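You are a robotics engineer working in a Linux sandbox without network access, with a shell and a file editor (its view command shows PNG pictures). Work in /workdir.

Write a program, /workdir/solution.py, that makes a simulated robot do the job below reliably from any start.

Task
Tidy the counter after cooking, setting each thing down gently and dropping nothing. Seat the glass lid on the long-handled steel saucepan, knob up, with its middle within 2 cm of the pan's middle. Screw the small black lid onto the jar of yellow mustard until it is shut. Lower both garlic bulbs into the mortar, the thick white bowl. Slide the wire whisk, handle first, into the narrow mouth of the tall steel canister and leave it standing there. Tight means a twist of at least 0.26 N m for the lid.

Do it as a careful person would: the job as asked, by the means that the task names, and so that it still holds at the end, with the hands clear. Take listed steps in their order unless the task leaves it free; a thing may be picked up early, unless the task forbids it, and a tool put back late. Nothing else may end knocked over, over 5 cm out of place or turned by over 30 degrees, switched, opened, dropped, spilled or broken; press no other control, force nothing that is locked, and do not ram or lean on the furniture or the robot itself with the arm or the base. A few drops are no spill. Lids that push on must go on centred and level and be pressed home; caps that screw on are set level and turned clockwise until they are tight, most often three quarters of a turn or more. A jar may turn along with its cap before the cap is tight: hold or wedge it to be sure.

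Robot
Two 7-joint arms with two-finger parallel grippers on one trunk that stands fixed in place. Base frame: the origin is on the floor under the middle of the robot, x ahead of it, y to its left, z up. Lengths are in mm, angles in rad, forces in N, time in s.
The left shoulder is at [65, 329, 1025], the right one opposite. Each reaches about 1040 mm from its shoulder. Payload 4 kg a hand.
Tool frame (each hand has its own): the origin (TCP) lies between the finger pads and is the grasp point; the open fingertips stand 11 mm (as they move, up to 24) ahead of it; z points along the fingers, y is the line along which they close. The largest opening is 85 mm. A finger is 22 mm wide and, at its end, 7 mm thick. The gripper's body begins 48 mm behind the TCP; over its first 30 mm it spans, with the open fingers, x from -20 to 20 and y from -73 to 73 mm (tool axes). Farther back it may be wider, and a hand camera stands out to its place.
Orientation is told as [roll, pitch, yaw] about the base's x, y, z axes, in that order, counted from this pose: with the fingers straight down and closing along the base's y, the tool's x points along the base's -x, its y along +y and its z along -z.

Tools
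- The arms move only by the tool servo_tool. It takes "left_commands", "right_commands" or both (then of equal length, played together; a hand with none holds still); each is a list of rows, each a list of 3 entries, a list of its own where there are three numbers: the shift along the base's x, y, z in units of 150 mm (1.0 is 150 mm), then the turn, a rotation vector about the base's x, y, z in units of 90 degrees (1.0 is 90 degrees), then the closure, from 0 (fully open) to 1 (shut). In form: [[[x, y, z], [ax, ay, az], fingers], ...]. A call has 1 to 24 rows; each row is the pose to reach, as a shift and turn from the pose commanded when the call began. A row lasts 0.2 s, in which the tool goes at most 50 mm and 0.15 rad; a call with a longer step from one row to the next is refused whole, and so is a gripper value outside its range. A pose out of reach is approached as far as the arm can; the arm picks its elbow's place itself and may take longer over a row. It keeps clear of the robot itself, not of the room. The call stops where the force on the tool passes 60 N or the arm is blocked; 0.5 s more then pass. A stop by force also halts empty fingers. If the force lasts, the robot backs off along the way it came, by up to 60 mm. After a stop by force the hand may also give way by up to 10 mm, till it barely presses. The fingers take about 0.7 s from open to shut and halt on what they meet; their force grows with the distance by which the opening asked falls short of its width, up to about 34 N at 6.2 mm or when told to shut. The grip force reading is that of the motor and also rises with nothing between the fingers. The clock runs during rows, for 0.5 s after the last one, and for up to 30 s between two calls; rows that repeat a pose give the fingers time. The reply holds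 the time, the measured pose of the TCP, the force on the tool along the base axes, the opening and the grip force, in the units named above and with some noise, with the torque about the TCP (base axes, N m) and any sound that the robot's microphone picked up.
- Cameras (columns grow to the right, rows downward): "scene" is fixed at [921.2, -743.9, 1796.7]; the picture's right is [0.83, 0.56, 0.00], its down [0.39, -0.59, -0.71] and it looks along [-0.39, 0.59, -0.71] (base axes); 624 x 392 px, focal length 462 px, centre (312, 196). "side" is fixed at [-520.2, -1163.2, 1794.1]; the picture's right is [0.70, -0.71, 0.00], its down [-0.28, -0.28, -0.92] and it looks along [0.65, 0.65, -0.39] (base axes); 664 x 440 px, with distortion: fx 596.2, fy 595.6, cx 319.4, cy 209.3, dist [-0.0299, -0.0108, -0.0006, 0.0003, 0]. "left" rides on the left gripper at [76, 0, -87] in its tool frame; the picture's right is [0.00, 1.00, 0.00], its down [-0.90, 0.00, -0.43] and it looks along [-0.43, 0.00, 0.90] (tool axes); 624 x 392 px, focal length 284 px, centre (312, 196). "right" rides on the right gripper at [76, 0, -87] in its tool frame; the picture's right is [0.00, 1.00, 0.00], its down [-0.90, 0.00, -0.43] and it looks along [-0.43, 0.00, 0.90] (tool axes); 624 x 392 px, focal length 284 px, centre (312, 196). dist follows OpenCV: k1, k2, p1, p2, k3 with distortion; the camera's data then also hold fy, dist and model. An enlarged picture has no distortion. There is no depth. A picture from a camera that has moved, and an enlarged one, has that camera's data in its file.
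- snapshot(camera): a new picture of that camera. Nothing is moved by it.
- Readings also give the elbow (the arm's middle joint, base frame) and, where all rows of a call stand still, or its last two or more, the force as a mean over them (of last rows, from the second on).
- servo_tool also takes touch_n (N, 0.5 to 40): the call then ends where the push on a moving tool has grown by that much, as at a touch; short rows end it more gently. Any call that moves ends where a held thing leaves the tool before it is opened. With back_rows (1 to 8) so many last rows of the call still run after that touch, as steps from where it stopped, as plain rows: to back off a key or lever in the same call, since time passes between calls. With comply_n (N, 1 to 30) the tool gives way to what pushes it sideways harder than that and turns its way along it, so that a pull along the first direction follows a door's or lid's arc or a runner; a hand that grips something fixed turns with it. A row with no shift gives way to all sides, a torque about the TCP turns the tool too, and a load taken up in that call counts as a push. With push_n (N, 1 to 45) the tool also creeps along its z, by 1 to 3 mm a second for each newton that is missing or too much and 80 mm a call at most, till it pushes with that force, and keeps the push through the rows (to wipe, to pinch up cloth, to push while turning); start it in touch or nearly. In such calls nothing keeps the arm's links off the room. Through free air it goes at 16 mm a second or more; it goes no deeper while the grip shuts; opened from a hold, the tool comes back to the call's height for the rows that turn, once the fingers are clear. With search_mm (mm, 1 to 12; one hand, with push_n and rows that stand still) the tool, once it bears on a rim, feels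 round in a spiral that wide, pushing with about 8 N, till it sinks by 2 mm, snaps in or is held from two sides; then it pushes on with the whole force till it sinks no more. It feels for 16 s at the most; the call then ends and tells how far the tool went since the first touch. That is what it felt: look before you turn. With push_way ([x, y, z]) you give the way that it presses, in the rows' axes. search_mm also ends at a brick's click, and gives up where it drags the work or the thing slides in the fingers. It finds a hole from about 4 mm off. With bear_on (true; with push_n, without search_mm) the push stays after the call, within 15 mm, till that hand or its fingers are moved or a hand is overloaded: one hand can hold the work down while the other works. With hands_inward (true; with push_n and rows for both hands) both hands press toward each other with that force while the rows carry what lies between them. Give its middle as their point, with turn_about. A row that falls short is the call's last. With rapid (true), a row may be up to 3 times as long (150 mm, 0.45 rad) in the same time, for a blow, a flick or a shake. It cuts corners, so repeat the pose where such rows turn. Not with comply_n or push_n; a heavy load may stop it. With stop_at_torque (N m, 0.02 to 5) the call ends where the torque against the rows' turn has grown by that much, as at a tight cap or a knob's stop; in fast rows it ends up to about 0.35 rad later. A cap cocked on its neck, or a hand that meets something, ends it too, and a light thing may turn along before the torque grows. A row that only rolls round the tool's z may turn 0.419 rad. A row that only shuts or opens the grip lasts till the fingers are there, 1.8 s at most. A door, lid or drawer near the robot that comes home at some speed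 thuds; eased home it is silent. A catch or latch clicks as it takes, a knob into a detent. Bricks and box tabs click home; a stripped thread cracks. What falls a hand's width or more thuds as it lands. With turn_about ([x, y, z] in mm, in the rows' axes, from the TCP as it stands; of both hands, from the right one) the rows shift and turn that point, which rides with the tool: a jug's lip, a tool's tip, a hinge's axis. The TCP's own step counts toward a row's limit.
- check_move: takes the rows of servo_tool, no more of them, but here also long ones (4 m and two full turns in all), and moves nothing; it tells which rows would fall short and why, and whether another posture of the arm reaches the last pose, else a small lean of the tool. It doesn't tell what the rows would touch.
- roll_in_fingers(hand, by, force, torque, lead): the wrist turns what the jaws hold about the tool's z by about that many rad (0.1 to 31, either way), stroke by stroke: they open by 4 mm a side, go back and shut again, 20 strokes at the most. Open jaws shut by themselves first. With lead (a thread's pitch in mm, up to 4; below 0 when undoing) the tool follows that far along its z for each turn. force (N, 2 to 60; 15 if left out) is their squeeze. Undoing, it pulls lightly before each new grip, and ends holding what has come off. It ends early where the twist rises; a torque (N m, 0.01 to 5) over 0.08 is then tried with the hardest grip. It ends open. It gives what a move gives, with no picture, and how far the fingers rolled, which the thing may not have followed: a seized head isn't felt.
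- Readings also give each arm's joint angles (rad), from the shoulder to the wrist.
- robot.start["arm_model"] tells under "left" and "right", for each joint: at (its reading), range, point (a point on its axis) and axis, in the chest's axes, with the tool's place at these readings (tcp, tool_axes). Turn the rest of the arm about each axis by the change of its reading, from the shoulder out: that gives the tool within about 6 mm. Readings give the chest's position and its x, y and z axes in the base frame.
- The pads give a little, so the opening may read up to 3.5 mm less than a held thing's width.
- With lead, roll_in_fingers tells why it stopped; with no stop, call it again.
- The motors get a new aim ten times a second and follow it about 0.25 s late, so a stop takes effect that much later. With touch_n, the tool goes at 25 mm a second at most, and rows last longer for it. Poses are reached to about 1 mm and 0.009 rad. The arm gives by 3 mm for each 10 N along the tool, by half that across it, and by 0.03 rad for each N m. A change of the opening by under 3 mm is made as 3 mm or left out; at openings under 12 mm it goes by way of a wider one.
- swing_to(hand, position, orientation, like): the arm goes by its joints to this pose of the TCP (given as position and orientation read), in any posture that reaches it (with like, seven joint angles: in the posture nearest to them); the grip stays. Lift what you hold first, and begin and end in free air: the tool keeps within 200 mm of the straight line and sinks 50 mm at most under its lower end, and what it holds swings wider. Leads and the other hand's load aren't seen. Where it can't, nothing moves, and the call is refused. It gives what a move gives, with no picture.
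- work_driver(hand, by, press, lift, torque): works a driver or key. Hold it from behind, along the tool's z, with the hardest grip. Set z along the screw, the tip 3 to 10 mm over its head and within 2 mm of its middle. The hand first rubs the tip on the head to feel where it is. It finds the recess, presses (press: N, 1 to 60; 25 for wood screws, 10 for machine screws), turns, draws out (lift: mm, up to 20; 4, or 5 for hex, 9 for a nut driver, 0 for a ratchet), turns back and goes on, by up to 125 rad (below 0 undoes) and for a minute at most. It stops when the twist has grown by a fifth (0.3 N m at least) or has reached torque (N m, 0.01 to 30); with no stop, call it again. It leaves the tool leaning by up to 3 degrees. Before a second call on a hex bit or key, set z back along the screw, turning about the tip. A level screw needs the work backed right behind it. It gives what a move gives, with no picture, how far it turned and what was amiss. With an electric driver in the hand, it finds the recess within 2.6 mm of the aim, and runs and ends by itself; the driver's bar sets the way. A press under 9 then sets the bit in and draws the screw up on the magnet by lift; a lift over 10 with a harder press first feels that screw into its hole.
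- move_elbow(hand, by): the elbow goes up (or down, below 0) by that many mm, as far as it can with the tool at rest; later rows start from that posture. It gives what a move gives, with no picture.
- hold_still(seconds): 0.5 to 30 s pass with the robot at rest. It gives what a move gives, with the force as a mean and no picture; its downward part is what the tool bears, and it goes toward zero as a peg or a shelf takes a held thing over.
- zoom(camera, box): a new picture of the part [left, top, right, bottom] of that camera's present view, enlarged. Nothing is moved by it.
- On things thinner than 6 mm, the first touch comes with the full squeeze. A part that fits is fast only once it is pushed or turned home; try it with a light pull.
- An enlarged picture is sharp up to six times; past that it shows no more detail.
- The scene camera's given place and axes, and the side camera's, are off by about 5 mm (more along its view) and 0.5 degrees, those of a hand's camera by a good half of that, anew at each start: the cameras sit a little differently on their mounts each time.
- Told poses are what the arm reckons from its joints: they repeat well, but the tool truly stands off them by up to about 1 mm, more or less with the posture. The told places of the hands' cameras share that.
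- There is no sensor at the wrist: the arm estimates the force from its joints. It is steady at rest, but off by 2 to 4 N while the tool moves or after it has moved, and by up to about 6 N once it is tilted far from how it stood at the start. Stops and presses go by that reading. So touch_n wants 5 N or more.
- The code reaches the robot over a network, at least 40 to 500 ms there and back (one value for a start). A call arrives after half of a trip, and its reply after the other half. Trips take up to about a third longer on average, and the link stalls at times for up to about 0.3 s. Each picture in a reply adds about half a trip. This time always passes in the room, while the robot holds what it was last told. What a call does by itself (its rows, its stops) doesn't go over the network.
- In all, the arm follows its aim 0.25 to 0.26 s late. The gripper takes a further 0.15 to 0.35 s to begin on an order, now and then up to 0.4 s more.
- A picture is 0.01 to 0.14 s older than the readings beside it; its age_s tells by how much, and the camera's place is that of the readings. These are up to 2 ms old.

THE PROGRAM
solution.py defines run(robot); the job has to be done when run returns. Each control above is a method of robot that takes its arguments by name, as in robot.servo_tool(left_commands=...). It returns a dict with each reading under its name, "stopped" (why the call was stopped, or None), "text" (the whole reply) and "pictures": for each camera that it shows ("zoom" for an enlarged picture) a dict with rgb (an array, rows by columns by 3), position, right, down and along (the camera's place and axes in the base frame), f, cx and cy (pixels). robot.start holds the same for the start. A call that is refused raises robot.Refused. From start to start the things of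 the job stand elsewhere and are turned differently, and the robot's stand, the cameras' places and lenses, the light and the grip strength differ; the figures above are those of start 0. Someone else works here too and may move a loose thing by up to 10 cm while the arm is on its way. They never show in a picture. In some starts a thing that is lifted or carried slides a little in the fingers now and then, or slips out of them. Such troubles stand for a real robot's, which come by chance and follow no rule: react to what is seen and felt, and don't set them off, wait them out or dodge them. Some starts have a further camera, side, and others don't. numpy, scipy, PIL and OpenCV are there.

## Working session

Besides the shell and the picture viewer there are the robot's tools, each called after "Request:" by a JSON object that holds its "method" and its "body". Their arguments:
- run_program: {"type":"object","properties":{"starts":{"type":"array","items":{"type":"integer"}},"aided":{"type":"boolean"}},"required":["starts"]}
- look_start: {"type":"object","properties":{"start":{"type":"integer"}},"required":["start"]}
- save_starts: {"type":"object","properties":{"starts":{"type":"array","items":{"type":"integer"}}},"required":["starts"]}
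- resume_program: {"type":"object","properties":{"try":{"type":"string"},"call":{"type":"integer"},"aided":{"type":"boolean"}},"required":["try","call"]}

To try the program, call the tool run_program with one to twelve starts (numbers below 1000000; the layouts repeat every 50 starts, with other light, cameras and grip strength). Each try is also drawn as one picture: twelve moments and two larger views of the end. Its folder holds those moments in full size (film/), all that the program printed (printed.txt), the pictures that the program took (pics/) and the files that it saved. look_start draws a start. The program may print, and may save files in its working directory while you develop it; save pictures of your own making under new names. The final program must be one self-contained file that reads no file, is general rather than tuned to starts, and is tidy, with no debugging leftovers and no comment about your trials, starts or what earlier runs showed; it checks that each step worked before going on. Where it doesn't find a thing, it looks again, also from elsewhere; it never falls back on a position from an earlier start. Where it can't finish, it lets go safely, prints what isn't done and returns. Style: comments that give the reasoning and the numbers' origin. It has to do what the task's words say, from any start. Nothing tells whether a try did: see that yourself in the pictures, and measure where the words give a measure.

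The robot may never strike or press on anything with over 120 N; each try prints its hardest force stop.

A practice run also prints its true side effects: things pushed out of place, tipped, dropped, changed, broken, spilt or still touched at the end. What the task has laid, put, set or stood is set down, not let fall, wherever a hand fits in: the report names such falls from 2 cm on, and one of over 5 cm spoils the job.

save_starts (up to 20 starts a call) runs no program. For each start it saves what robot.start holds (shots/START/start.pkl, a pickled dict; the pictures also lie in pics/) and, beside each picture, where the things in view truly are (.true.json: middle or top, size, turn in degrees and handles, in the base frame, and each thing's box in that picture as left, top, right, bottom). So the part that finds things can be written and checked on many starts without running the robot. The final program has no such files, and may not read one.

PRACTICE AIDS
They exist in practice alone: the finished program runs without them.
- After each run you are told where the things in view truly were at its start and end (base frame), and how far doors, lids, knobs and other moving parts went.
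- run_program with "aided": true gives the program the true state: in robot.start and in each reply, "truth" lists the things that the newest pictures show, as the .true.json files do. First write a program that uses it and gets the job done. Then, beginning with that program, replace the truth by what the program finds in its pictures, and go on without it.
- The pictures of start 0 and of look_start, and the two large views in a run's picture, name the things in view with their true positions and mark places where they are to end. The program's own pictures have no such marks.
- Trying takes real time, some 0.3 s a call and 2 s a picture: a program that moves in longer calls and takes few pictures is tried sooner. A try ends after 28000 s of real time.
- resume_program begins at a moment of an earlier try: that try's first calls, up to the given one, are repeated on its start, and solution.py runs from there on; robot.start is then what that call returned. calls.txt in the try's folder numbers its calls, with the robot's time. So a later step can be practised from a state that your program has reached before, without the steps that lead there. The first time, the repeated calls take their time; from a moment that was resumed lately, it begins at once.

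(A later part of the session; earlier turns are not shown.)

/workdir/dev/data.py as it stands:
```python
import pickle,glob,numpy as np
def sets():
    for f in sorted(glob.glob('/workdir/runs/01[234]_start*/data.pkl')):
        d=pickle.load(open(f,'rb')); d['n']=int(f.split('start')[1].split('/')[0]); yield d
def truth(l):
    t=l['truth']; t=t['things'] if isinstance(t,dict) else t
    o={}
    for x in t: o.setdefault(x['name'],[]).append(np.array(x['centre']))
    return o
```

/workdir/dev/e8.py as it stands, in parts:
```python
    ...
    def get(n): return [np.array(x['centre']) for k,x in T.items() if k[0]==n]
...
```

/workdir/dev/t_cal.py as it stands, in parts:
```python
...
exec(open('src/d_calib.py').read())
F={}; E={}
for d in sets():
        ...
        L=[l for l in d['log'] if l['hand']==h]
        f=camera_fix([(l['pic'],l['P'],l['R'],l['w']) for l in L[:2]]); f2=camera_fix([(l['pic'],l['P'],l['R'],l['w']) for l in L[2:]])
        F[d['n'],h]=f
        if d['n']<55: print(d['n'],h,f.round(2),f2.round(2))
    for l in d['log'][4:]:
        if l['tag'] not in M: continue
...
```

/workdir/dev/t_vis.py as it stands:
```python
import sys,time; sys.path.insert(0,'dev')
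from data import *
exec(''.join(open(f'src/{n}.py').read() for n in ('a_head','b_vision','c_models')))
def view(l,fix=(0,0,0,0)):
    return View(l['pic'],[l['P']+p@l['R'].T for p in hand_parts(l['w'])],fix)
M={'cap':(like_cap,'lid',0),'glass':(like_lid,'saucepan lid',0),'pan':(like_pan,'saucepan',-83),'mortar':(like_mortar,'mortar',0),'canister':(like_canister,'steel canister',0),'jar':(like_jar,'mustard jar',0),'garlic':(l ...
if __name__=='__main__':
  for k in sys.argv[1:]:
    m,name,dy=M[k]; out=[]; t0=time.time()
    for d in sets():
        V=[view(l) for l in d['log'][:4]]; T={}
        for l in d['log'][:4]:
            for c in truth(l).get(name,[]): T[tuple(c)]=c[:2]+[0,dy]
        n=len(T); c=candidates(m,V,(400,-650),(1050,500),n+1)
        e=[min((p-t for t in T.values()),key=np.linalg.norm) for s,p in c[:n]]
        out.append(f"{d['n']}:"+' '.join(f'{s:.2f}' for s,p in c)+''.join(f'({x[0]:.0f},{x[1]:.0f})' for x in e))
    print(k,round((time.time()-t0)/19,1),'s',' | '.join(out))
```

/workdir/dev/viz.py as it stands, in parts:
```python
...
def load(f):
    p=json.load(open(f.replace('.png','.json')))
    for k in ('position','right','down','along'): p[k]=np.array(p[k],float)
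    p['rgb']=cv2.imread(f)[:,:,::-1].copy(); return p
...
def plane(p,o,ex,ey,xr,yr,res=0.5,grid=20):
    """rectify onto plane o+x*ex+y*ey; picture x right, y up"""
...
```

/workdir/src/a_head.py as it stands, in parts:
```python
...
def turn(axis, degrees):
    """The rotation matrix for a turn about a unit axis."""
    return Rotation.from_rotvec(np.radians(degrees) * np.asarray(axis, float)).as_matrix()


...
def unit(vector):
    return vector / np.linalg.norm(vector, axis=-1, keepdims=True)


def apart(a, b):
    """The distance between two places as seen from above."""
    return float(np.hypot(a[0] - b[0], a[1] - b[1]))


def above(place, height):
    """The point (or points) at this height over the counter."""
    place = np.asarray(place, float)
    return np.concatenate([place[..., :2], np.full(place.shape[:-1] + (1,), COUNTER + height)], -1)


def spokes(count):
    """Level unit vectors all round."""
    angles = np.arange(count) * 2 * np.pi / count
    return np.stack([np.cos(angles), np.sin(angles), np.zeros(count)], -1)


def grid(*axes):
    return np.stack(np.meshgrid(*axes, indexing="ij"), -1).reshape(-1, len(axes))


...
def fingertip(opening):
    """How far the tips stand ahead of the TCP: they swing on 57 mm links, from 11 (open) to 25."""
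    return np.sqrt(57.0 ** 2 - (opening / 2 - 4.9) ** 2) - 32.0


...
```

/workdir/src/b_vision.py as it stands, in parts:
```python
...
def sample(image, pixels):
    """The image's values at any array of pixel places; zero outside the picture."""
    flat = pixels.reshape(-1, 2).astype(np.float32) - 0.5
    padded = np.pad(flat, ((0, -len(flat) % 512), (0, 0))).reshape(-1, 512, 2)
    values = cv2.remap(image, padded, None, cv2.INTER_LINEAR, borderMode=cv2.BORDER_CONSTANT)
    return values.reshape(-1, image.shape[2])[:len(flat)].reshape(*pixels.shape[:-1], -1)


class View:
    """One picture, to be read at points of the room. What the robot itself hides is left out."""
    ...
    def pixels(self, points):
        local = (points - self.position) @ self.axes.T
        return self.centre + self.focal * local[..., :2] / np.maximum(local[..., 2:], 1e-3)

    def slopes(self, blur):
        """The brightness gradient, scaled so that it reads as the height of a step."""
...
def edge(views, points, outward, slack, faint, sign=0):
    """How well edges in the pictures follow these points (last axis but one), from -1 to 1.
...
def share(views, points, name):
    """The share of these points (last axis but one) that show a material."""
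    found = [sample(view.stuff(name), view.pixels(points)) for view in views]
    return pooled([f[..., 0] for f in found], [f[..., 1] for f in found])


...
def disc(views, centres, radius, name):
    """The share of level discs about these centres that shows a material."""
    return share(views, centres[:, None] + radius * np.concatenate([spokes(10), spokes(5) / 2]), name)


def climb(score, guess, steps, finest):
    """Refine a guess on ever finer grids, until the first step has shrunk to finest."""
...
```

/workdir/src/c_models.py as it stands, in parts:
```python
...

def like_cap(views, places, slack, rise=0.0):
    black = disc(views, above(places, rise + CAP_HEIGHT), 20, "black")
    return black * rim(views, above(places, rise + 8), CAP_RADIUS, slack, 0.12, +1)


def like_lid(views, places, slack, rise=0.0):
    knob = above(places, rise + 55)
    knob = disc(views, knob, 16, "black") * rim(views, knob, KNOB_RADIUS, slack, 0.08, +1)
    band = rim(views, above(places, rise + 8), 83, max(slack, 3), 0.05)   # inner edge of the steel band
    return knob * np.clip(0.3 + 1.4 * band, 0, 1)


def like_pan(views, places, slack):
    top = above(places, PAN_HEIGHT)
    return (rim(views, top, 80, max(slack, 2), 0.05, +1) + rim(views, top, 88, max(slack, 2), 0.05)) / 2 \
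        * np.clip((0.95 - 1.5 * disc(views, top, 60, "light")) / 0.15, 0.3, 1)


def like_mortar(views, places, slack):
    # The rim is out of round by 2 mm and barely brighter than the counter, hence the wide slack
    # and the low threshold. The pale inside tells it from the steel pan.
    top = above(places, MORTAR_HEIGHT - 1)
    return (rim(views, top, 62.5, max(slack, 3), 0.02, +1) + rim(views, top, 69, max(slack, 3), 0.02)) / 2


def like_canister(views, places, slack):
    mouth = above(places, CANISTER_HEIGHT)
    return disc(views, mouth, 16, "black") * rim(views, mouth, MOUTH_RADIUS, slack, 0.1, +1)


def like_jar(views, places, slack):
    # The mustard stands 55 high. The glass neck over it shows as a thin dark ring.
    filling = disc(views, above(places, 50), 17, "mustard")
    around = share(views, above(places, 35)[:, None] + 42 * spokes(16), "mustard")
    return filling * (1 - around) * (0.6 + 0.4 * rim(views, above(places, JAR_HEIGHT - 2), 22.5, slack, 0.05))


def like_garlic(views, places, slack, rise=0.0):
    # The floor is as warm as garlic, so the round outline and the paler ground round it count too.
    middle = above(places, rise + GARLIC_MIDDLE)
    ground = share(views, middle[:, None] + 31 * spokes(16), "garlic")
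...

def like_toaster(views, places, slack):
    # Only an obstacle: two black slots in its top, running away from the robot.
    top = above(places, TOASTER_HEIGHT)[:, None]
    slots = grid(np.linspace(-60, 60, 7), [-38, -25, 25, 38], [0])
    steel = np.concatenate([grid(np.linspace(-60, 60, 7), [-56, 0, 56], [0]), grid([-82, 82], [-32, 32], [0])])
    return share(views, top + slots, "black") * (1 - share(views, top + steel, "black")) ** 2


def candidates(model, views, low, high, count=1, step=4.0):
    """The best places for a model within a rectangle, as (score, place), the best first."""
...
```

```bash
cd /workdir; python - <<'E'
import sys; sys.path.insert(0,'dev')
from t_vis import *
np.set_printoptions(precision=2,suppress=True,linewidth=200)
D=list(sets())
for l in D[1]['log']:
    p=l['pic']; print(l['hand'],l['tag'],(p['position']-l['P'])@l['R'],p['along']@l['R']*100,l['w'],p['age_s'])
F=pickle.load(open('dev/fix.pkl','rb'))
for d in D:
    o=[]
    for l in d['log'][4:]:
        if l['tag'] not in ('glass','cap','jar'): continue
        m,name,dy=M[l['tag']]
        c=min(truth(l)[name],key=lambda c:np.linalg.norm(c-l['P']-110*l['R'][:,2]))[:2]+[0,dy]
        s,p=candidates(m,[view(l,F[d['n'],l['hand']])],c-30,c+30,1)[0]
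        a=l['R'][:,0].copy(); a[2]=0; a=unit(a)[:2]; o+=[(p-c)@a,(p-c)@[-a[1],a[0]]]
    print(d['n'],F[d['n'],'left'],np.array(o))
E
```

```text
left survey [ 77.56  -0.7  -86.94] [-43.13   0.07  90.21] 85.1 0.086
right survey [ 75.11  -0.54 -86.04] [-42.96   0.07  90.31] 85.1 0.109
left survey [ 76.86  -1.29 -87.68] [-42.83   0.22  90.36] 85.1 0.115
right survey [ 75.8    0.49 -85.97] [-43.08  -0.19  90.25] 85.1 0.105
right whisk [ 74.93  -0.09 -83.18] [-43.27  -0.1   90.16] 85.1 0.091
right garlic [ 75.52  -0.42 -86.2 ] [-43.2   -0.01  90.19] 85.1 0.113
right garlic [ 75.34  -0.5  -86.16] [-43.13   0.08  90.22] 85.1 0.116
right mortar [ 74.91  -0.78 -85.85] [-43.26   0.    90.16] 85.1 0.092
right canister [ 75.07  -0.21 -86.02] [-42.98  -0.1   90.29] 85.1 0.095
left glass [ 77.43  -0.84 -87.24] [-42.91  -0.04  90.32] 85.1 0.1
left pan [ 76.95  -0.77 -86.86] [-42.98   0.02  90.3 ] 85.1 0.09
left cap [ 75.77  -0.78 -87.07] [-42.94  -0.17  90.31] 85.1 0.092
left jar [ 76.88  -0.58 -87.6 ] [-43.11  -0.02  90.23] 85.1 0.085
51 [-1.2  -2.    1.9  -0.14] [-0.77  0.48  0.14  0.32 -0.41 -0.38]
52 [ 2.   -1.    5.6  -0.32] [ 0.4   0.81 -0.68  0.2  -0.43  0.36]
53 [-2.35  1.2  -2.1  -0.32] [ 0.48  0.52 -2.31  0.89  0.52  0.73]
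54 [-0.05 -2.85  1.7  -0.08] [ 0.02  0.25  0.63  0.48 -0.33  0.13]
55 [-1.8  -0.5  -5.5  -1.24] [ 1.95  1.33  4.14  1.22  4.44 -0.3 ]
56 [-2.95  1.8   1.9   0.72] [1.56 3.72 0.31 3.8  2.73 3.09]
57 [-4.1   2.25  5.1  -0.06] [-0.01 -0.25  1.1  -0.18 -0.21 -3.63]
58 [3.65 0.9  0.1  0.28] [ 0.02 -0.75  0.79  0.05  0.36 -3.38]
59 [ 4.6  -0.8  -0.6  -0.24] [ 0.2  -0.77  1.29 -0.58  1.51 -3.17]
60 [-1.3   1.7  -4.7   0.36] [ 0.84  4.53 -0.85  3.43  2.2   2.28]
61 [-3.75 -2.65  0.6  -0.16] [ 0.5   0.02  1.9   0.03  0.77 -0.46]
62 [ 0.2  -2.55 -7.3  -0.28] [1.2  1.3  2.56 2.82 2.25 2.02]
63 [-1.7  -1.35 -4.5  -0.04] [ 1.62  2.83  0.22  1.79  3.12 -0.23]
64 [-2.75  0.2  -6.2  -0.12] [1.71 2.25 1.   0.26 1.57 0.77]
65 [-2.1   1.25 -2.    0.08] [ 0.76 -0.22  2.26  0.46  1.18 -0.4 ]
66 [-2.55 -1.9  -4.5  -0.5 ] [2.65 2.6  1.46 1.56 4.44 1.05]
67 [ 0.2  -1.15 -2.6   0.28] [ 0.45 -1.02  0.95  0.3   0.35 -0.66]
68 [-2.35  1.25 -2.6  -0.54] [2.23 0.59 3.35 1.12 1.65 0.59]
69 [-2.65 -0.85  1.   -0.6 ] [-1.03  0.71 -3.13  0.67 -0.96  1.25]
```

```bash
cd /workdir; cat >> dev/data.py <<'E'
_sets=sets
def sets():
    from scipy.spatial.transform import Rotation
    for d in _sets():
        for h in ('left','right'):
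            L=[l for l in d['log'] if l['hand']==h]
            A=lambda p:np.array([p['right'],p['down'],p['along']])
            t=np.median([(l['pic']['position']-l['P'])@l['R'] for l in L],0)
            C=Rotation.from_matrix([A(l['pic'])@l['R'] for l in L]).mean().as_matrix()
            for l in L:
                l['R']=A(l['pic']).T@C; l['P']=l['pic']['position']-l['R']@t
        yield d
E
python dev/t_cal.py | tail -12; python - <<'E'
import sys; sys.path.insert(0,'dev')
from t_vis import *
F=pickle.load(open('dev/fix.pkl','rb')); ims=[]
for d in sets():
    if d['n'] not in (55,56,60,66): continue
    l=d['log'][2]; v=view(l,F[d['n'],'left']); k=4
    im=cv2.resize(np.clip(255*(l['pic']['rgb'][235:360,130:494,::-1]/255.)**.6,0,255).astype(np.uint8),None,fx=k,fy=k,interpolation=cv2.INTER_CUBIC)
    half=l['w']/2; tip=fingertip(l['w'])
    for a,b in (([-11, half, tip - 27], [-11, half, tip - 6]),([-6, half, tip], [6, half, tip]),([10, half + 1, tip - 1], [10, half + 6, tip - 1]),([11, half + 7.3, tip - 9], [11, half + 7.3, tip - 5])):
        for s in (1,-1):
            uv=(v.pixels(l['P']+(np.array([a,b])*[1,s,1])@l['R'].T)-[130,235])*k-.5
            cv2.line(im,tuple((uv[0]*8).astype(int).tolist()),tuple((uv[1]*8).astype(int).tolist()),(0,0,255),1,cv2.LINE_AA,3)
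    ims.append(np.hstack([im[:,:400],im[:,-400:]]))
cv2.imwrite('/tmp/m1.png',np.vstack([np.hstack(ims[:2]),np.hstack(ims[2:])]))
E
```

```text
53 left [-1.85  1.   -2.7  -0.24] [-1.75  0.95 -2.9  -0.24]
53 right [4.4 2.  0.8 0.2] [4.5  1.9  0.8  0.04]
54 left [ 0.   -3.    1.7  -0.06] [-0.1  -3.15  1.3   0.  ]
54 right [-1.35 -3.   -1.7  -0.08] [-1.3  -3.05 -2.   -0.08]
[-0.68026316 -0.65394737 -1.06578947 -0.07157895] [1.84321442 1.81895652 3.66873536 0.31333962]
garlic mean [-1.29  0.64] sd [0.93 1.04] max [2.7 3. ] score 0.65 0.92 second 0.96
mortar mean [-1.69  1.34] sd [1.2  1.37] max [4.9 5. ] score 0.74 0.83 second 0.56
canister mean [ 0.51 -0.01] sd [0.59 0.6 ] max [1.8 1.3] score 0.92 0.94 second 0.55
glass mean [1.01 1.07] sd [0.93 1.49] max [3.2 4.5] score 0.88 0.93 second 0.12
pan mean [-1.64  1.25] sd [3.65 2.02] max [9.4 6.9] score 0.46 0.65 second 0.26
cap mean [0.82 1.  ] sd [1.6  1.03] max [3.5 3.4] score 0.8 0.83 second 0.47
jar mean [1.33 0.17] sd [1.59 1.52] max [5.  3.5] score 0.79 0.91 second 0.21
```

View /tmp/m1.png

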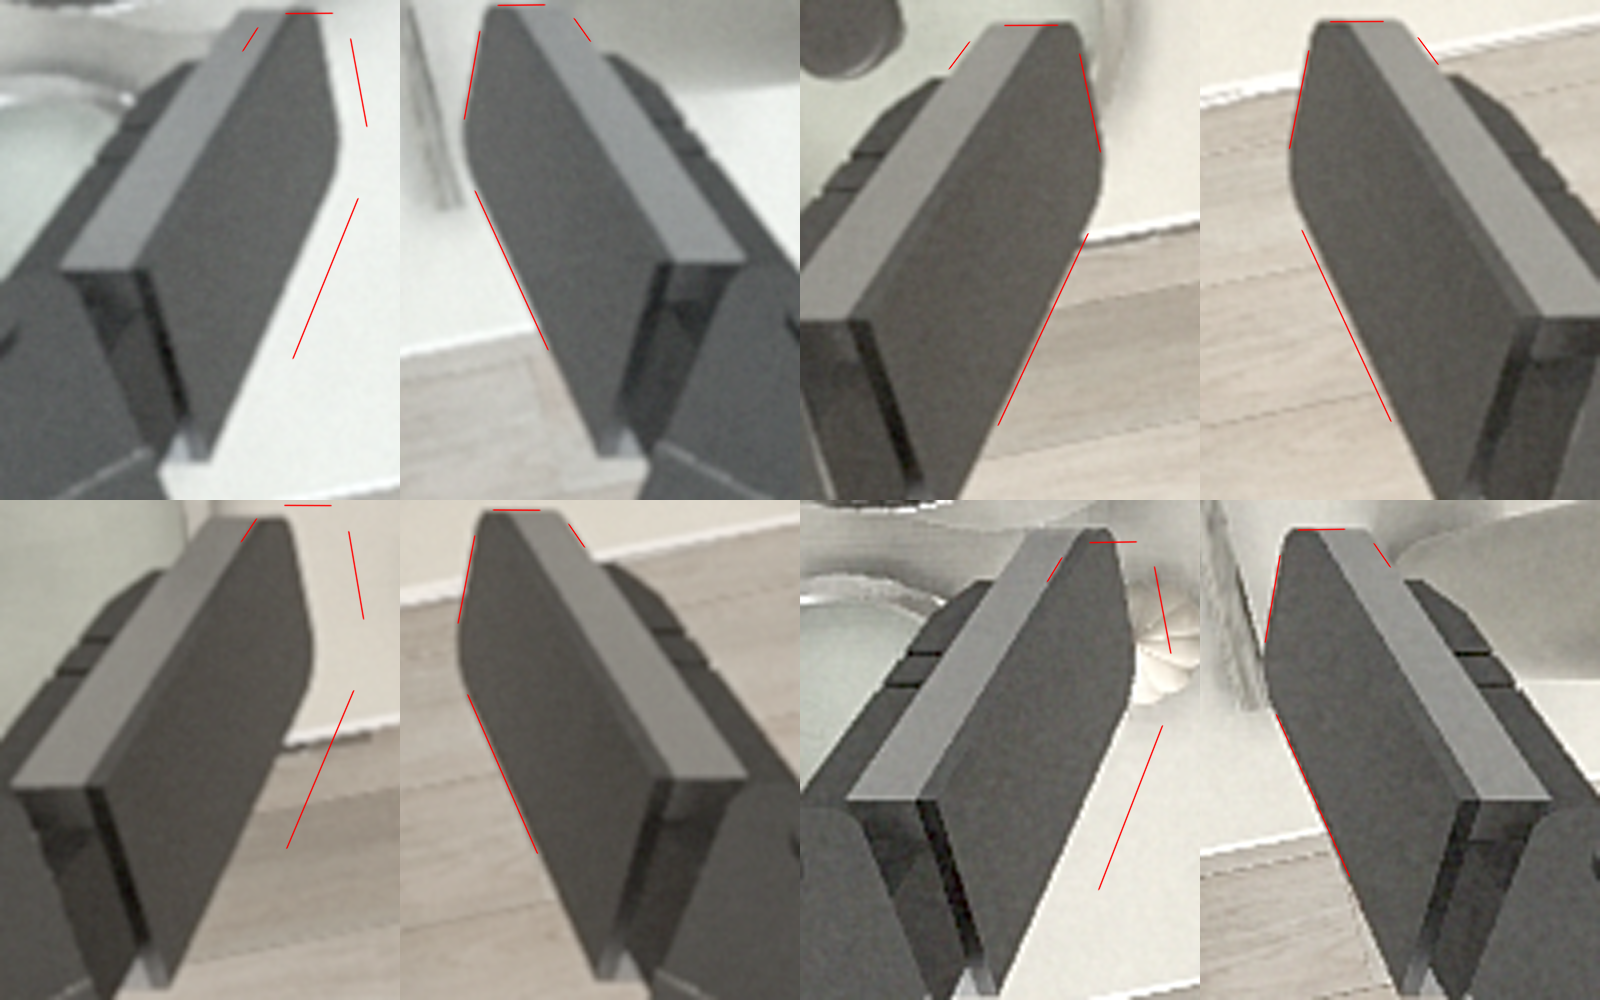

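```bash
cd /workdir; cat > dev/t_cal2.py <<'E'
import sys; sys.path.insert(0,'dev')
from t_vis import *
from scipy.optimize import least_squares
np.set_printoptions(precision=2,suppress=True,linewidth=200)
C=[]
half=42.6; tip=11
lines=(([-11, half, -18], [-11, half, -6], [0, -1, 0]),([-11, half, -6], [-11, half, 5], [0, -1, 0]),([-5, half, tip], [6, half, tip], [0, -1, 0]),([10, half + 2, tip - 1], [10, half + 6, tip - 1], [0, 0, 1]),([11, half + 7.3, 3], [11, half + 7.3, 7], [0, 1, 0]))
def geo(v,a,b,out,s):
    pts=np.linspace(a,b,10)*[1,s,1]; px=v.pixels(pts); t=unit(px[-1]-px[0]); n=np.array([-t[1],t[0]]); n*=np.sign(n@(v.pixels(pts[:1]+np.multiply(out,[1,s,1]))[0]-px[0])); return px,n
for d in sets():
    for h in ('left','right'):
        L=[l for l in d['log'] if l['hand']==h]; l=L[0]; p=dict(l['pic'])
        p['rgb']=np.mean([x['pic']['rgb'] for x in L],0); p['position']=(p['position']-l['P'])@l['R']
        for k in ('right','down','along'): p[k]=p[k]@l['R']
        v=View(p); obs=[]
        for s in (1,-1):
            # shift of the whole finger first
            G=[geo(v,*ln,s) for ln in lines]; sh=grid(np.arange(-22,23.),np.arange(-22,23.))
            sc=sum((sample(v.slopes(2),px[None]+sh[:,None])[...,:2]@n).mean(-1) for px,n in G); s0=sh[np.argmax(sc)]
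            for px,n in G:
                o=np.arange(-3.5,3.5,.05); sc=(sample(v.slopes(1),px[None]+s0+o[:,None,None]*n)[...,:2]@n).mean(-1)
                w=np.clip(sc-.6*sc.max(),0,None); obs.append(px.mean(0)+s0+n*(w@o/w.sum()))
        C.append((p,np.array(obs)))
def res(x):
    off=x[:5]; r=[]
    for i,(p,obs) in enumerate(C):
        v=View.__new__(View); A=np.array([p['right'],p['down'],p['along']]); f=x[5+4*i:9+4*i]
        v.position=p['position']+f[:3]@A; v.axes=turn(Z,f[3])@A; v.focal=p['f']; v.centre=np.array([312,196.]); k=0
        for s in (1,-1):
            for j,(a,b,out) in enumerate(lines):
                dd=off[j]*np.array(out); px,n=geo(v,a+dd,b+dd,out,s); r.append((obs[k]-px.mean(0))@n); k+=1
        r+=list(f*[.02,.02,.012,.1])
    return np.array(r)
from scipy.sparse import lil_matrix
S=lil_matrix((14*len(C),5+4*len(C))); S[:,:5]=1
for i in range(len(C)): S[14*i:14*i+14,5+4*i:9+4*i]=1
o=least_squares(res,np.zeros(5+4*len(C)),jac_sparsity=S,x_scale=1.,loss='soft_l1',f_scale=.3,max_nfev=60,tr_options=dict(atol=1e-12,btol=1e-12,maxiter=2000)); print(o.x[:5]); F=o.x[5:].reshape(-1,4); print(F.mean(0),F.std(0)); r=o.fun.reshape(-1,14)[:,:10]; print(r.mean(0),r.std(0))
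E
time python dev/t_cal2.py
```

```text
[-0.   -0.01  0.08 -1.26 -1.06]
[-0.23  0.26  0.89 -0.02] [1.92 1.84 3.03 0.18]
[ 0.    0.01  0.01 -0.    0.03 -0.   -0.01 -0.01  0.   -0.03] [0.12 0.08 0.05 0.05 0.15 0.1  0.1  0.08 0.06 0.16]
real	0m6.784s
user	0m6.672s
sys	0m0.263s
```

```bash
cd /workdir; cat > src/d_calib.py <<'E'


def camera_fix(picture, opening):
    """A hand camera's mounting error, from where the open fingertips show in its picture.

    The told camera is off by some 3 mm, more than the cap or the mortar forgives. The pads' dark
    outline has a known place and lies about as far away as the things to be gripped. The picture's
    camera must be given in the tool frame.
    """
    view, tip, half = View(picture), fingertip(opening), opening / 2
    lines = (([-11, half, tip - 29], [-11, half, tip - 6], -Y),                  # the pad's far edge
             ([-5, half, tip], [6, half, tip], -Y),                              # its end
             ([10, half + 2, tip - 2.1], [10, half + 5, tip - 2.1], Z),          # its rounded near corner
             ([11, half + 6.25, tip - 8], [11, half + 6.25, tip - 4], Y))        # its back

    def finger(fixes, slack, side):
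        total = 0
        for start, end, outward in lines:
            points = np.linspace(start, end, 10)
            points = np.array([points, points + unit(np.subtract(end, start)), points + outward]) * [1, side, 1]
            local = (points - view.position) @ view.axes.T - fixes[:, None, None, :3]
            # Picture places as complex numbers, so that a roll is a product.
            flat = (local[..., 0] + 1j * local[..., 1]) / local[..., 2] \
                * np.exp(1j * np.radians(fixes[:, 3]))[:, None, None]
            normal = 1j * (flat[:, 1] - flat[:, 0])
            normal *= np.sign((normal.conj() * (flat[:, 2] - flat[:, 0])).real) / abs(normal)
            pixels = view.centre + view.focal * np.stack([flat[:, 0].real, flat[:, 0].imag], -1)
            slope = sample(view.slopes(2 * slack), pixels)
            total = total + (slope[..., 0] * normal.real + slope[..., 1] * normal.imag).mean(-1)
        return np.maximum(total, 0)

    def score(fixes, slack):
        return finger(fixes, slack, 1) * finger(fixes, slack, -1)

    coarse = grid(*[np.arange(-8, 8.1, 0.8)] * 2, np.arange(-12, 12.1, 1.5), [0])
    return climb(score, coarse[np.argmax(score(coarse, 1.0))], [0.5, 0.5, 1.0, 0.25], 0.04)[0]
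E
python - <<'E'
s=open('dev/t_cal.py').read()
s=s.replace("f=camera_fix([(l['pic'],l['P'],l['R'],l['w']) for l in L[:2]]); f2=camera_fix([(l['pic'],l['P'],l['R'],l['w']) for l in L[2:]])","f=cf(L[:2]); f2=cf(L[2:]); DF.append(f-f2)")
s=s.replace("F={}; E={}","""F={}; E={}; DF=[]
def cf(L):
    l=L[0]; p=dict(l['pic']); p['rgb']=np.mean([x['pic']['rgb'] for x in L],0); p['position']=(p['position']-l['P'])@l['R']
    for k in ('right','down','along'): p[k]=p[k]@l['R']
    return camera_fix(p,l['w'])""").replace("        if d['n']<55: print(d['n'],h,f.round(2),f2.round(2))\n","")
s+="print('repeat',np.std(DF,0),np.abs(DF).max(0))\n"
open('dev/t_cal.py','w').write(s)
E
python dev/t_cal.py
```

```text
[-0.37253289  0.21759868  0.21875    -0.00863487] [1.96687282 1.87919752 3.23356644 0.24963217]
garlic mean [-2.1   0.75] sd [0.86 0.91] max [3.5 3.1] score 0.62 0.92 second 0.96
mortar mean [-2.54  1.1 ] sd [1.27 1.31] max [5.5 5. ] score 0.74 0.82 second 0.56
canister mean [-0.19 -0.01] sd [0.54 0.58] max [1.4 1.2] score 0.92 0.94 second 0.55
glass mean [-0.17  0.44] sd [0.66 0.91] max [1.9 2.6] score 0.88 0.93 second 0.13
pan mean [-2.63  0.44] sd [2.29 1.22] max [9.  2.5] score 0.52 0.65 second 0.26
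cap mean [0.1  0.62] sd [1.28 0.89] max [2.7 2.3] score 0.78 0.82 second 0.51
jar mean [ 0.24 -0.15] sd [1.15 1.21] max [3.7 2.4] score 0.86 0.93 second 0.19
repeat [0.47362267 0.29040539 1.39318531 0.19281865] [2.11875 1.20625 6.3125  1.     ]
```

```bash
cd /workdir; python - <<'E'
s=open('src/d_calib.py').read()
s=s.replace("""    def score(fixes, slack):
        return finger(fixes, slack, 1) * finger(fixes, slack, -1)

    coarse = grid(*[np.arange(-8, 8.1, 0.8)] * 2, np.arange(-12, 12.1, 1.5), [0])
    return climb(score, coarse[np.argmax(score(coarse, 1.0))], [0.5, 0.5, 1.0, 0.25], 0.04)[0]
""","""    # Searching along the line of sight to the fingers, 1 in 4 below the camera's own axis, keeps
    # their place in the picture and their size apart.
    shear = np.eye(4)
    shear[2, 1] = 0.25

    def score(tried, slack):
        return finger(tried @ shear, slack, 1) * finger(tried @ shear, slack, -1)

    coarse = grid(*[np.arange(-8, 8.1, 0.8)] * 2, np.arange(-12, 12.1, 1.5), [0])
    return climb(score, coarse[np.argmax(score(coarse, 1.0))], [0.5, 0.5, 1.0, 0.25], 0.04)[0] @ shear
""")
open('src/d_calib.py','w').write(s)
s=open('dev/t_cal.py').read()
s=s.replace("f=cf(L[:2]); f2=cf(L[2:])","f=cf(L); f2=cf(L[1:3])")
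open('dev/t_cal.py','w').write(s)
E
python dev/t_cal.py; cat > dev/t_rz.py <<'E'
import sys; sys.path.insert(0,'dev')
from t_vis import *
F=pickle.load(open('dev/fix.pkl','rb')); ims=[]
D=list(sets())
for tag,rs,hs,faint in (('pan',np.arange(70,96,.5),np.arange(0,104,1.),.05),('mortar',np.arange(40,76,.5),np.arange(0,104,1.),.02),('glass',np.arange(70,96,.5),np.arange(-10,30,.5),.05),('garlic',np.arange(14,32,.25),np.arange(0,40,.5),.03),('jar',np.arange(14,34,.25),np.arange(0,104,1.),.05),('cap',np.arange(16,32,.25),np.arange(-5,25,.5),.12)):
    m,name,dy=M[tag]; A=np.zeros((2,len(hs),len(rs))); n=0
    for d in D[::2]:
        for l in d['log']:
            if l['tag'] not in (tag,'survey'): continue
            v=view(l,F[d['n'],l['hand']])
            for c in truth(l).get(name,[]):
                c=c[:2]+[0,dy]
                if apart(c,v.position)>300: continue
                o=spokes(36); G=grid(hs,rs); pts=np.r_[c,COUNTER]+G[:,None,0:1]*Z+G[:,None,1:2]*o
                A[0]+=edge([v],pts,o,1,faint,0).reshape(len(hs),-1); A[1]+=edge([v],pts,o,1,faint,1).reshape(len(hs),-1); n+=1
    A/=n
    from scipy.ndimage import maximum_filter
    for nm,B in (('any',A[0]),('+',A[1]),('-',-A[1])):
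        pk=np.argwhere((B==maximum_filter(B,(13,7)))&(B>.25)); pk=sorted(pk,key=lambda p:-B[tuple(p)])[:4]
        print(tag,nm,[(float(hs[a]),float(rs[b]),round(float(B[a,b]),2)) for a,b in pk])
E
python dev/t_rz.py
```

```text
[-0.24720395  0.30148026  0.57894737 -0.00493421] [1.9176609  1.83782497 3.05297539 0.18183271]
garlic mean [-2.12  0.71] sd [0.88 0.94] max [3.5 2.9] score 0.63 0.92 second 0.97
mortar mean [-2.54  1.14] sd [1.3 1.3] max [5.7 5. ] score 0.74 0.82 second 0.56
canister mean [-0.25 -0.02] sd [0.58 0.59] max [1.7 1.2] score 0.92 0.94 second 0.55
glass mean [-0.28  0.15] sd [0.51 0.5 ] max [1.8 1.2] score 0.88 0.93 second 0.13
pan mean [-3.1  0.3] sd [1.84 1.03] max [9.2 2.5] score 0.59 0.66 second 0.26
cap mean [-0.14  0.45] sd [1.31 0.75] max [2.7 2.2] score 0.78 0.82 second 0.5
jar mean [-0.08  0.03] sd [0.73 1.02] max [2.1 2.4] score 0.84 0.92 second 0.19
repeat [0.04333655 0.05392079 0.07867277 0.05740844] [0.125    0.21875  0.3125   0.234375]
pan any [(93.0, 88.0, 0.77), (85.0, 84.5, 0.73), (0.0, 82.0, 0.49)]
pan + [(83.0, 85.5, 0.74), (93.0, 88.0, 0.55), (3.0, 92.0, 0.27)]
pan - [(0.0, 82.0, 0.38), (31.0, 70.0, 0.27)]
mortar any [(91.0, 66.5, 0.88), (46.0, 67.0, 0.78), (88.0, 70.0, 0.76), (38.0, 73.0, 0.62)]
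mortar + [(81.0, 63.0, 0.81), (33.0, 75.5, 0.65), (29.0, 49.0, 0.48), (0.0, 69.5, 0.37)]
mortar - [(85.0, 71.5, 0.53), (64.0, 41.5, 0.38), (25.0, 41.0, 0.3), (29.0, 63.5, 0.3)]
glass any [(12.0, 82.5, 0.7), (5.5, 71.0, 0.64), (9.0, 90.5, 0.61), (19.5, 89.5, 0.58)]
glass + [(3.5, 83.0, 0.48), (8.5, 95.5, 0.46), (29.5, 83.5, 0.29)]
glass - [(5.0, 71.5, 0.65)]
garlic any [(7.5, 29.75, 0.61)]
garlic + [(10.5, 30.5, 0.63)]
garlic - [(7.0, 20.75, 0.39)]
jar any [(55.0, 28.75, 0.72), (83.0, 23.0, 0.67), (76.0, 20.75, 0.64), (70.0, 18.5, 0.62)]
jar + [(84.0, 23.25, 0.67), (69.0, 18.5, 0.55), (52.0, 28.5, 0.54), (65.0, 31.5, 0.38)]
jar - [(85.0, 19.5, 0.56)]
cap any [(12.0, 24.25, 0.83)]
cap + [(12.0, 24.25, 0.82)]
cap - []
```

```bash
cd /workdir; python - <<'E'
import re
s=open('src/c_models.py').read()
a=s.index('def like_cap'); b=s.index('def like_toaster')
s=s[:a]+'''def like_cap(views, places, slack, rise=0.0):
    top = above(places, rise + 12)
    return disc(views, top, 20, "black") * rim(views, top, 24.3, slack, 0.12, +1)


def like_lid(views, places, slack, rise=0.0):
    knob = above(places, rise + 55)
    knob = disc(views, knob, 16, "black") * rim(views, knob, KNOB_RADIUS, slack, 0.08, +1)
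    band = rim(views, above(places, rise + 12), 82.5, max(slack, 3), 0.05)   # the steel band's inner edge
    return knob * np.clip(0.3 + 1.4 * band, 0, 1)


def like_pan(views, places, slack):
    # The flared lip's two edges, round an inside that is darker than the counter.
    slack = max(slack, 2)
    lip = rim(views, above(places, 93), 88, slack, 0.05) + rim(views, above(places, 84), 85, slack, 0.05, +1)
    return lip / 2 * np.clip((0.95 - 1.5 * disc(views, above(places, 60), 60, "light")) / 0.15, 0.3, 1)


def like_mortar(views, places, slack):
    # The rim is out of round by 2 mm and barely brighter than the counter, hence the wide slack
    # and the low threshold. Being white all through tells it from the pan and the glass lid.
    slack = max(slack, 3)
    lip = rim(views, above(places, 90), 67.5, slack, 0.02) + rim(views, above(places, 82), 63, slack, 0.02, +1)
    dark = share(views, above(places, 90)[:, None] + 65 * spokes(24), "black")
    return lip / 2 * (1 - dark) * (1 - disc(views, above(places, 70), 50, "black")) ** 2


def like_canister(views, places, slack):
    mouth = above(places, CANISTER_HEIGHT)
    return disc(views, mouth, 16, "black") * rim(views, mouth, MOUTH_RADIUS, slack, 0.1, +1)


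def like_jar(views, places, slack):
    # The mustard stands 55 high; the glass neck over it shows as a thin ring.
    filling = disc(views, above(places, 50), 17, "mustard")
    around = share(views, above(places, 35)[:, None] + 42 * spokes(16), "mustard")
    glass = rim(views, above(places, 83), 23, slack, 0.05) + rim(views, above(places, 55), 28.8, slack, 0.05)
    return filling * (1 - around) * np.clip(0.4 + 0.5 * glass, 0, 1)


def like_garlic(views, places, slack, rise=0.0):
    # The floor is as warm as garlic, so the paler ground and the ring of shade round it count too.
    middle, slack = above(places, rise + 14), max(slack, 3)
    ground = share(views, middle[:, None] + 30 * spokes(16), "garlic")
    shade = rim(views, middle, 22, slack, 0.03, -1) + rim(views, above(places, rise + 10), 29, slack, 0.02, +1)
    return disc(views, middle, 18, "garlic") * (1 - 0.8 * ground) * np.clip(0.2 + 0.8 * shade, 0, 1)


'''+s[b:]
open('src/c_models.py','w').write(s)
E
cat > dev/t_sur.py <<'E'
import sys; sys.path.insert(0,'dev')
from t_vis import *
F=pickle.load(open('dev/fix.pkl','rb'))
D=list(sets()); VV=[[view(l,F[d['n'],l['hand']]) for l in d['log'][:4]] for d in D]
for k in sys.argv[1:]:
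    m,name,dy=M[k]; E=[];S=[];FP=[]
    for d,V in zip(D,VV):
        T={}
        for l in d['log'][:4]:
            for c in truth(l).get(name,[]): T[tuple(c)]=c[:2]+[0,dy]
        n=len(T); c=candidates(m,V,(420,-650),(1050,500),n+1)
        if not n: continue
        E+=[min((p-t for t in T.values()),key=np.linalg.norm) for s,p in c[:n]]; S+=[s for s,p in c[:n]]
        near=min(d['T'],key=lambda x:apart(x['centre'],c[n][1]))
        FP.append((round(c[n][0],2),round(c[n-1][0],2),d['n'],c[n][1].round().tolist(),near['name'],round(apart(near['centre'],c[n][1]))))
    E=np.array(E); print(k,'err',E.mean(0).round(1),E.std(0).round(1),np.abs(E).max(0).round(1),'scores',np.sort(S)[[0,1,2,len(S)//2]].round(2)); print('    ',sorted(FP)[::-1][:4])
E
python dev/t_cal.py; python dev/t_sur.py cap glass pan mortar canister jar garlic toaster
```

```text
[-0.24720395  0.30148026  0.57894737 -0.00493421] [1.9176609  1.83782497 3.05297539 0.18183271]
garlic mean [-0.43  0.08] sd [2.42 1.53] max [4.9 3.6] score 0.76 0.98 second 0.99
mortar mean [0.52 0.16] sd [1.07 1.12] max [3.1 3. ] score 0.79 0.86 second 0.57
canister mean [-0.25 -0.02] sd [0.58 0.59] max [1.7 1.2] score 0.92 0.94 second 0.55
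glass mean [-0.29  0.17] sd [0.51 0.49] max [1.8 1.2] score 0.88 0.93 second 0.13
pan mean [0.08 0.11] sd [1.22 0.82] max [3.3 1.8] score 0.75 0.78 second 0.28
cap mean [-0.22  0.26] sd [0.74 0.47] max [1.9 1.1] score 0.79 0.82 second 0.51
jar mean [-0.79 -1.66] sd [1.15 1.13] max [3.4 3.4] score 1.0 1.0 second 0.14
repeat [0.04333655 0.05392079 0.07867277 0.05740844] [0.125    0.21875  0.3125   0.234375]
cap err [ 0.3 -0.2] [1.5 1.6] [3.  3.5] scores [0.73 0.74 0.76 0.79]
     [(0.45, 0.76, 63, [480.0, 433.0], 'saucepan lid', 137), (0.43, 0.86, 59, [716.0, 480.0], 'saucepan', 128), (0.39, 0.74, 55, [482.0, 434.0], 'saucepan lid', 137), (0.37, 0.82, 52, [528.0, 383.0], 'saucepan lid', 138)]
glass err [ 0.  -1.1] [1.  1.5] [2.2 4.2] scores [0.68 0.73 0.74 0.77]
     [(0.19, 0.78, 52, [656.0, -586.0], 'sponge', 17), (0.18, 0.78, 61, [544.0, 97.0], 'lid', 14), (0.18, 0.75, 55, [505.0, 100.0], 'lid', 11), (0.18, 0.73, 66, [504.0, 94.0], 'lid', 16)]
pan err [0.5 0.6] [1.  1.4] [2.5 2.5] scores [0.72 0.72 0.74 0.78]
     [(0.43, 0.76, 65, [422.0, -48.0], 'garlic bulb', 176), (0.42, 0.74, 61, [423.0, -35.0], 'garlic bulb', 165), (0.42, 0.72, 52, [424.0, -36.0], 'lid', 158), (0.41, 0.81, 54, [423.0, -47.0], 'garlic bulb', 146)]
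mortar err [0.8 0.7] [1.5 1.7] [3.2 4. ] scores [0.59 0.6  0.6  0.66]
     [(0.47, 0.63, 53, [444.0, 141.0], 'lid', 111), (0.41, 0.72, 62, [444.0, -25.0], 'garlic bulb', 125), (0.38, 0.59, 65, [444.0, 140.0], 'lid', 110), (0.36, 0.71, 55, [1043.0, 22.0], 'kitchen roll', 115)]
canister err [-0.4  0.3] [0.8 1.3] [2.  2.8] scores [0.76 0.82 0.84 0.91]
     [(0.51, 0.84, 62, [947.0, -348.0], 'toaster', 93), (0.49, 0.94, 52, [942.0, -395.0], 'toaster', 87), (0.45, 0.93, 55, [649.0, 376.0], 'saucepan', 102), (0.45, 0.92, 61, [614.0, -485.0], 'sponge', 50)]
jar err [0.8 0.4] [1.5 1.6] [3.  4.2] scores [0.73 0.81 0.82 0.84]
     [(0.55, 0.81, 53, [1014.0, -516.0], 'toaster', 256), (0.51, 0.82, 57, [1043.0, -464.0], 'toaster', 242), (0.5, 0.84, 67, [1049.0, -466.0], 'toaster', 248), (0.48, 0.88, 62, [1025.0, -526.0], 'toaster', 271)]
garlic err [-0.3  0. ] [1.3 1.4] [3.2 3. ] scores [0.66 0.72 0.73 0.88]
     [(0.71, 0.78, 59, [424.0, -200.0], 'steel canister', 151), (0.56, 0.82, 68, [425.0, -117.0], 'garlic bulb', 94), (0.46, 0.82, 55, [424.0, 242.0], 'saucepan lid', 134), (0.46, 0.81, 64, [496.0, 408.0], 'saucepan lid', 166)]
toaster err [-5.2  0.7] [4.5 1.6] [17.   3.5] scores [0.85 0.85 0.85 0.89]
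     [(0.83, 0.85, 66, [833.0, -310.0], 'toaster', 21), (0.79, 1.0, 54, [828.0, -257.0], 'toaster lever', 5), (0.77, 0.89, 59, [848.0, -262.0], 'toaster', 36), (0.77, 0.86, 69, [850.0, -306.0], 'toaster', 38)]
```

```bash
cd /workdir; python - <<'E'
import sys; sys.path.insert(0,'dev')
from t_vis import *
from viz import plane
F=pickle.load(open('dev/fix.pkl','rb'))
D=list(sets()); ims=[]
def pic(d,i):
    l=d['log'][i]; v=view(l,F[d['n'],l['hand']]); p=dict(l['pic']); p['position']=v.position; p['right'],p['down'],p['along']=v.axes; return p,l
for d,i in ((D[3],4),(D[3],3),(D[4],2)):
    p,l=pic(d,i); c=truth(l)['whisk'][0]; a=np.radians(2.7); ex=np.array([np.cos(a),np.sin(a),0.07]); ey=np.array([-np.sin(a),np.cos(a),0])
    ims.append(plane(p,[c[0],c[1],934],ex,ey,(-180,180),(-50,50),res=.4))
A=np.vstack(ims)
d=D[4]; p,l=pic(d,1); c=truth(l)['toaster'][0]
B=plane(p,[c[0],c[1],1105],[0,-1,0],[1,0,0],(-130,130),(-187.5,187.5),res=.5)
cv2.imwrite('/tmp/m1.png',np.hstack([A,B[:A.shape[0]]]))
E
```

```text
(no output)
```

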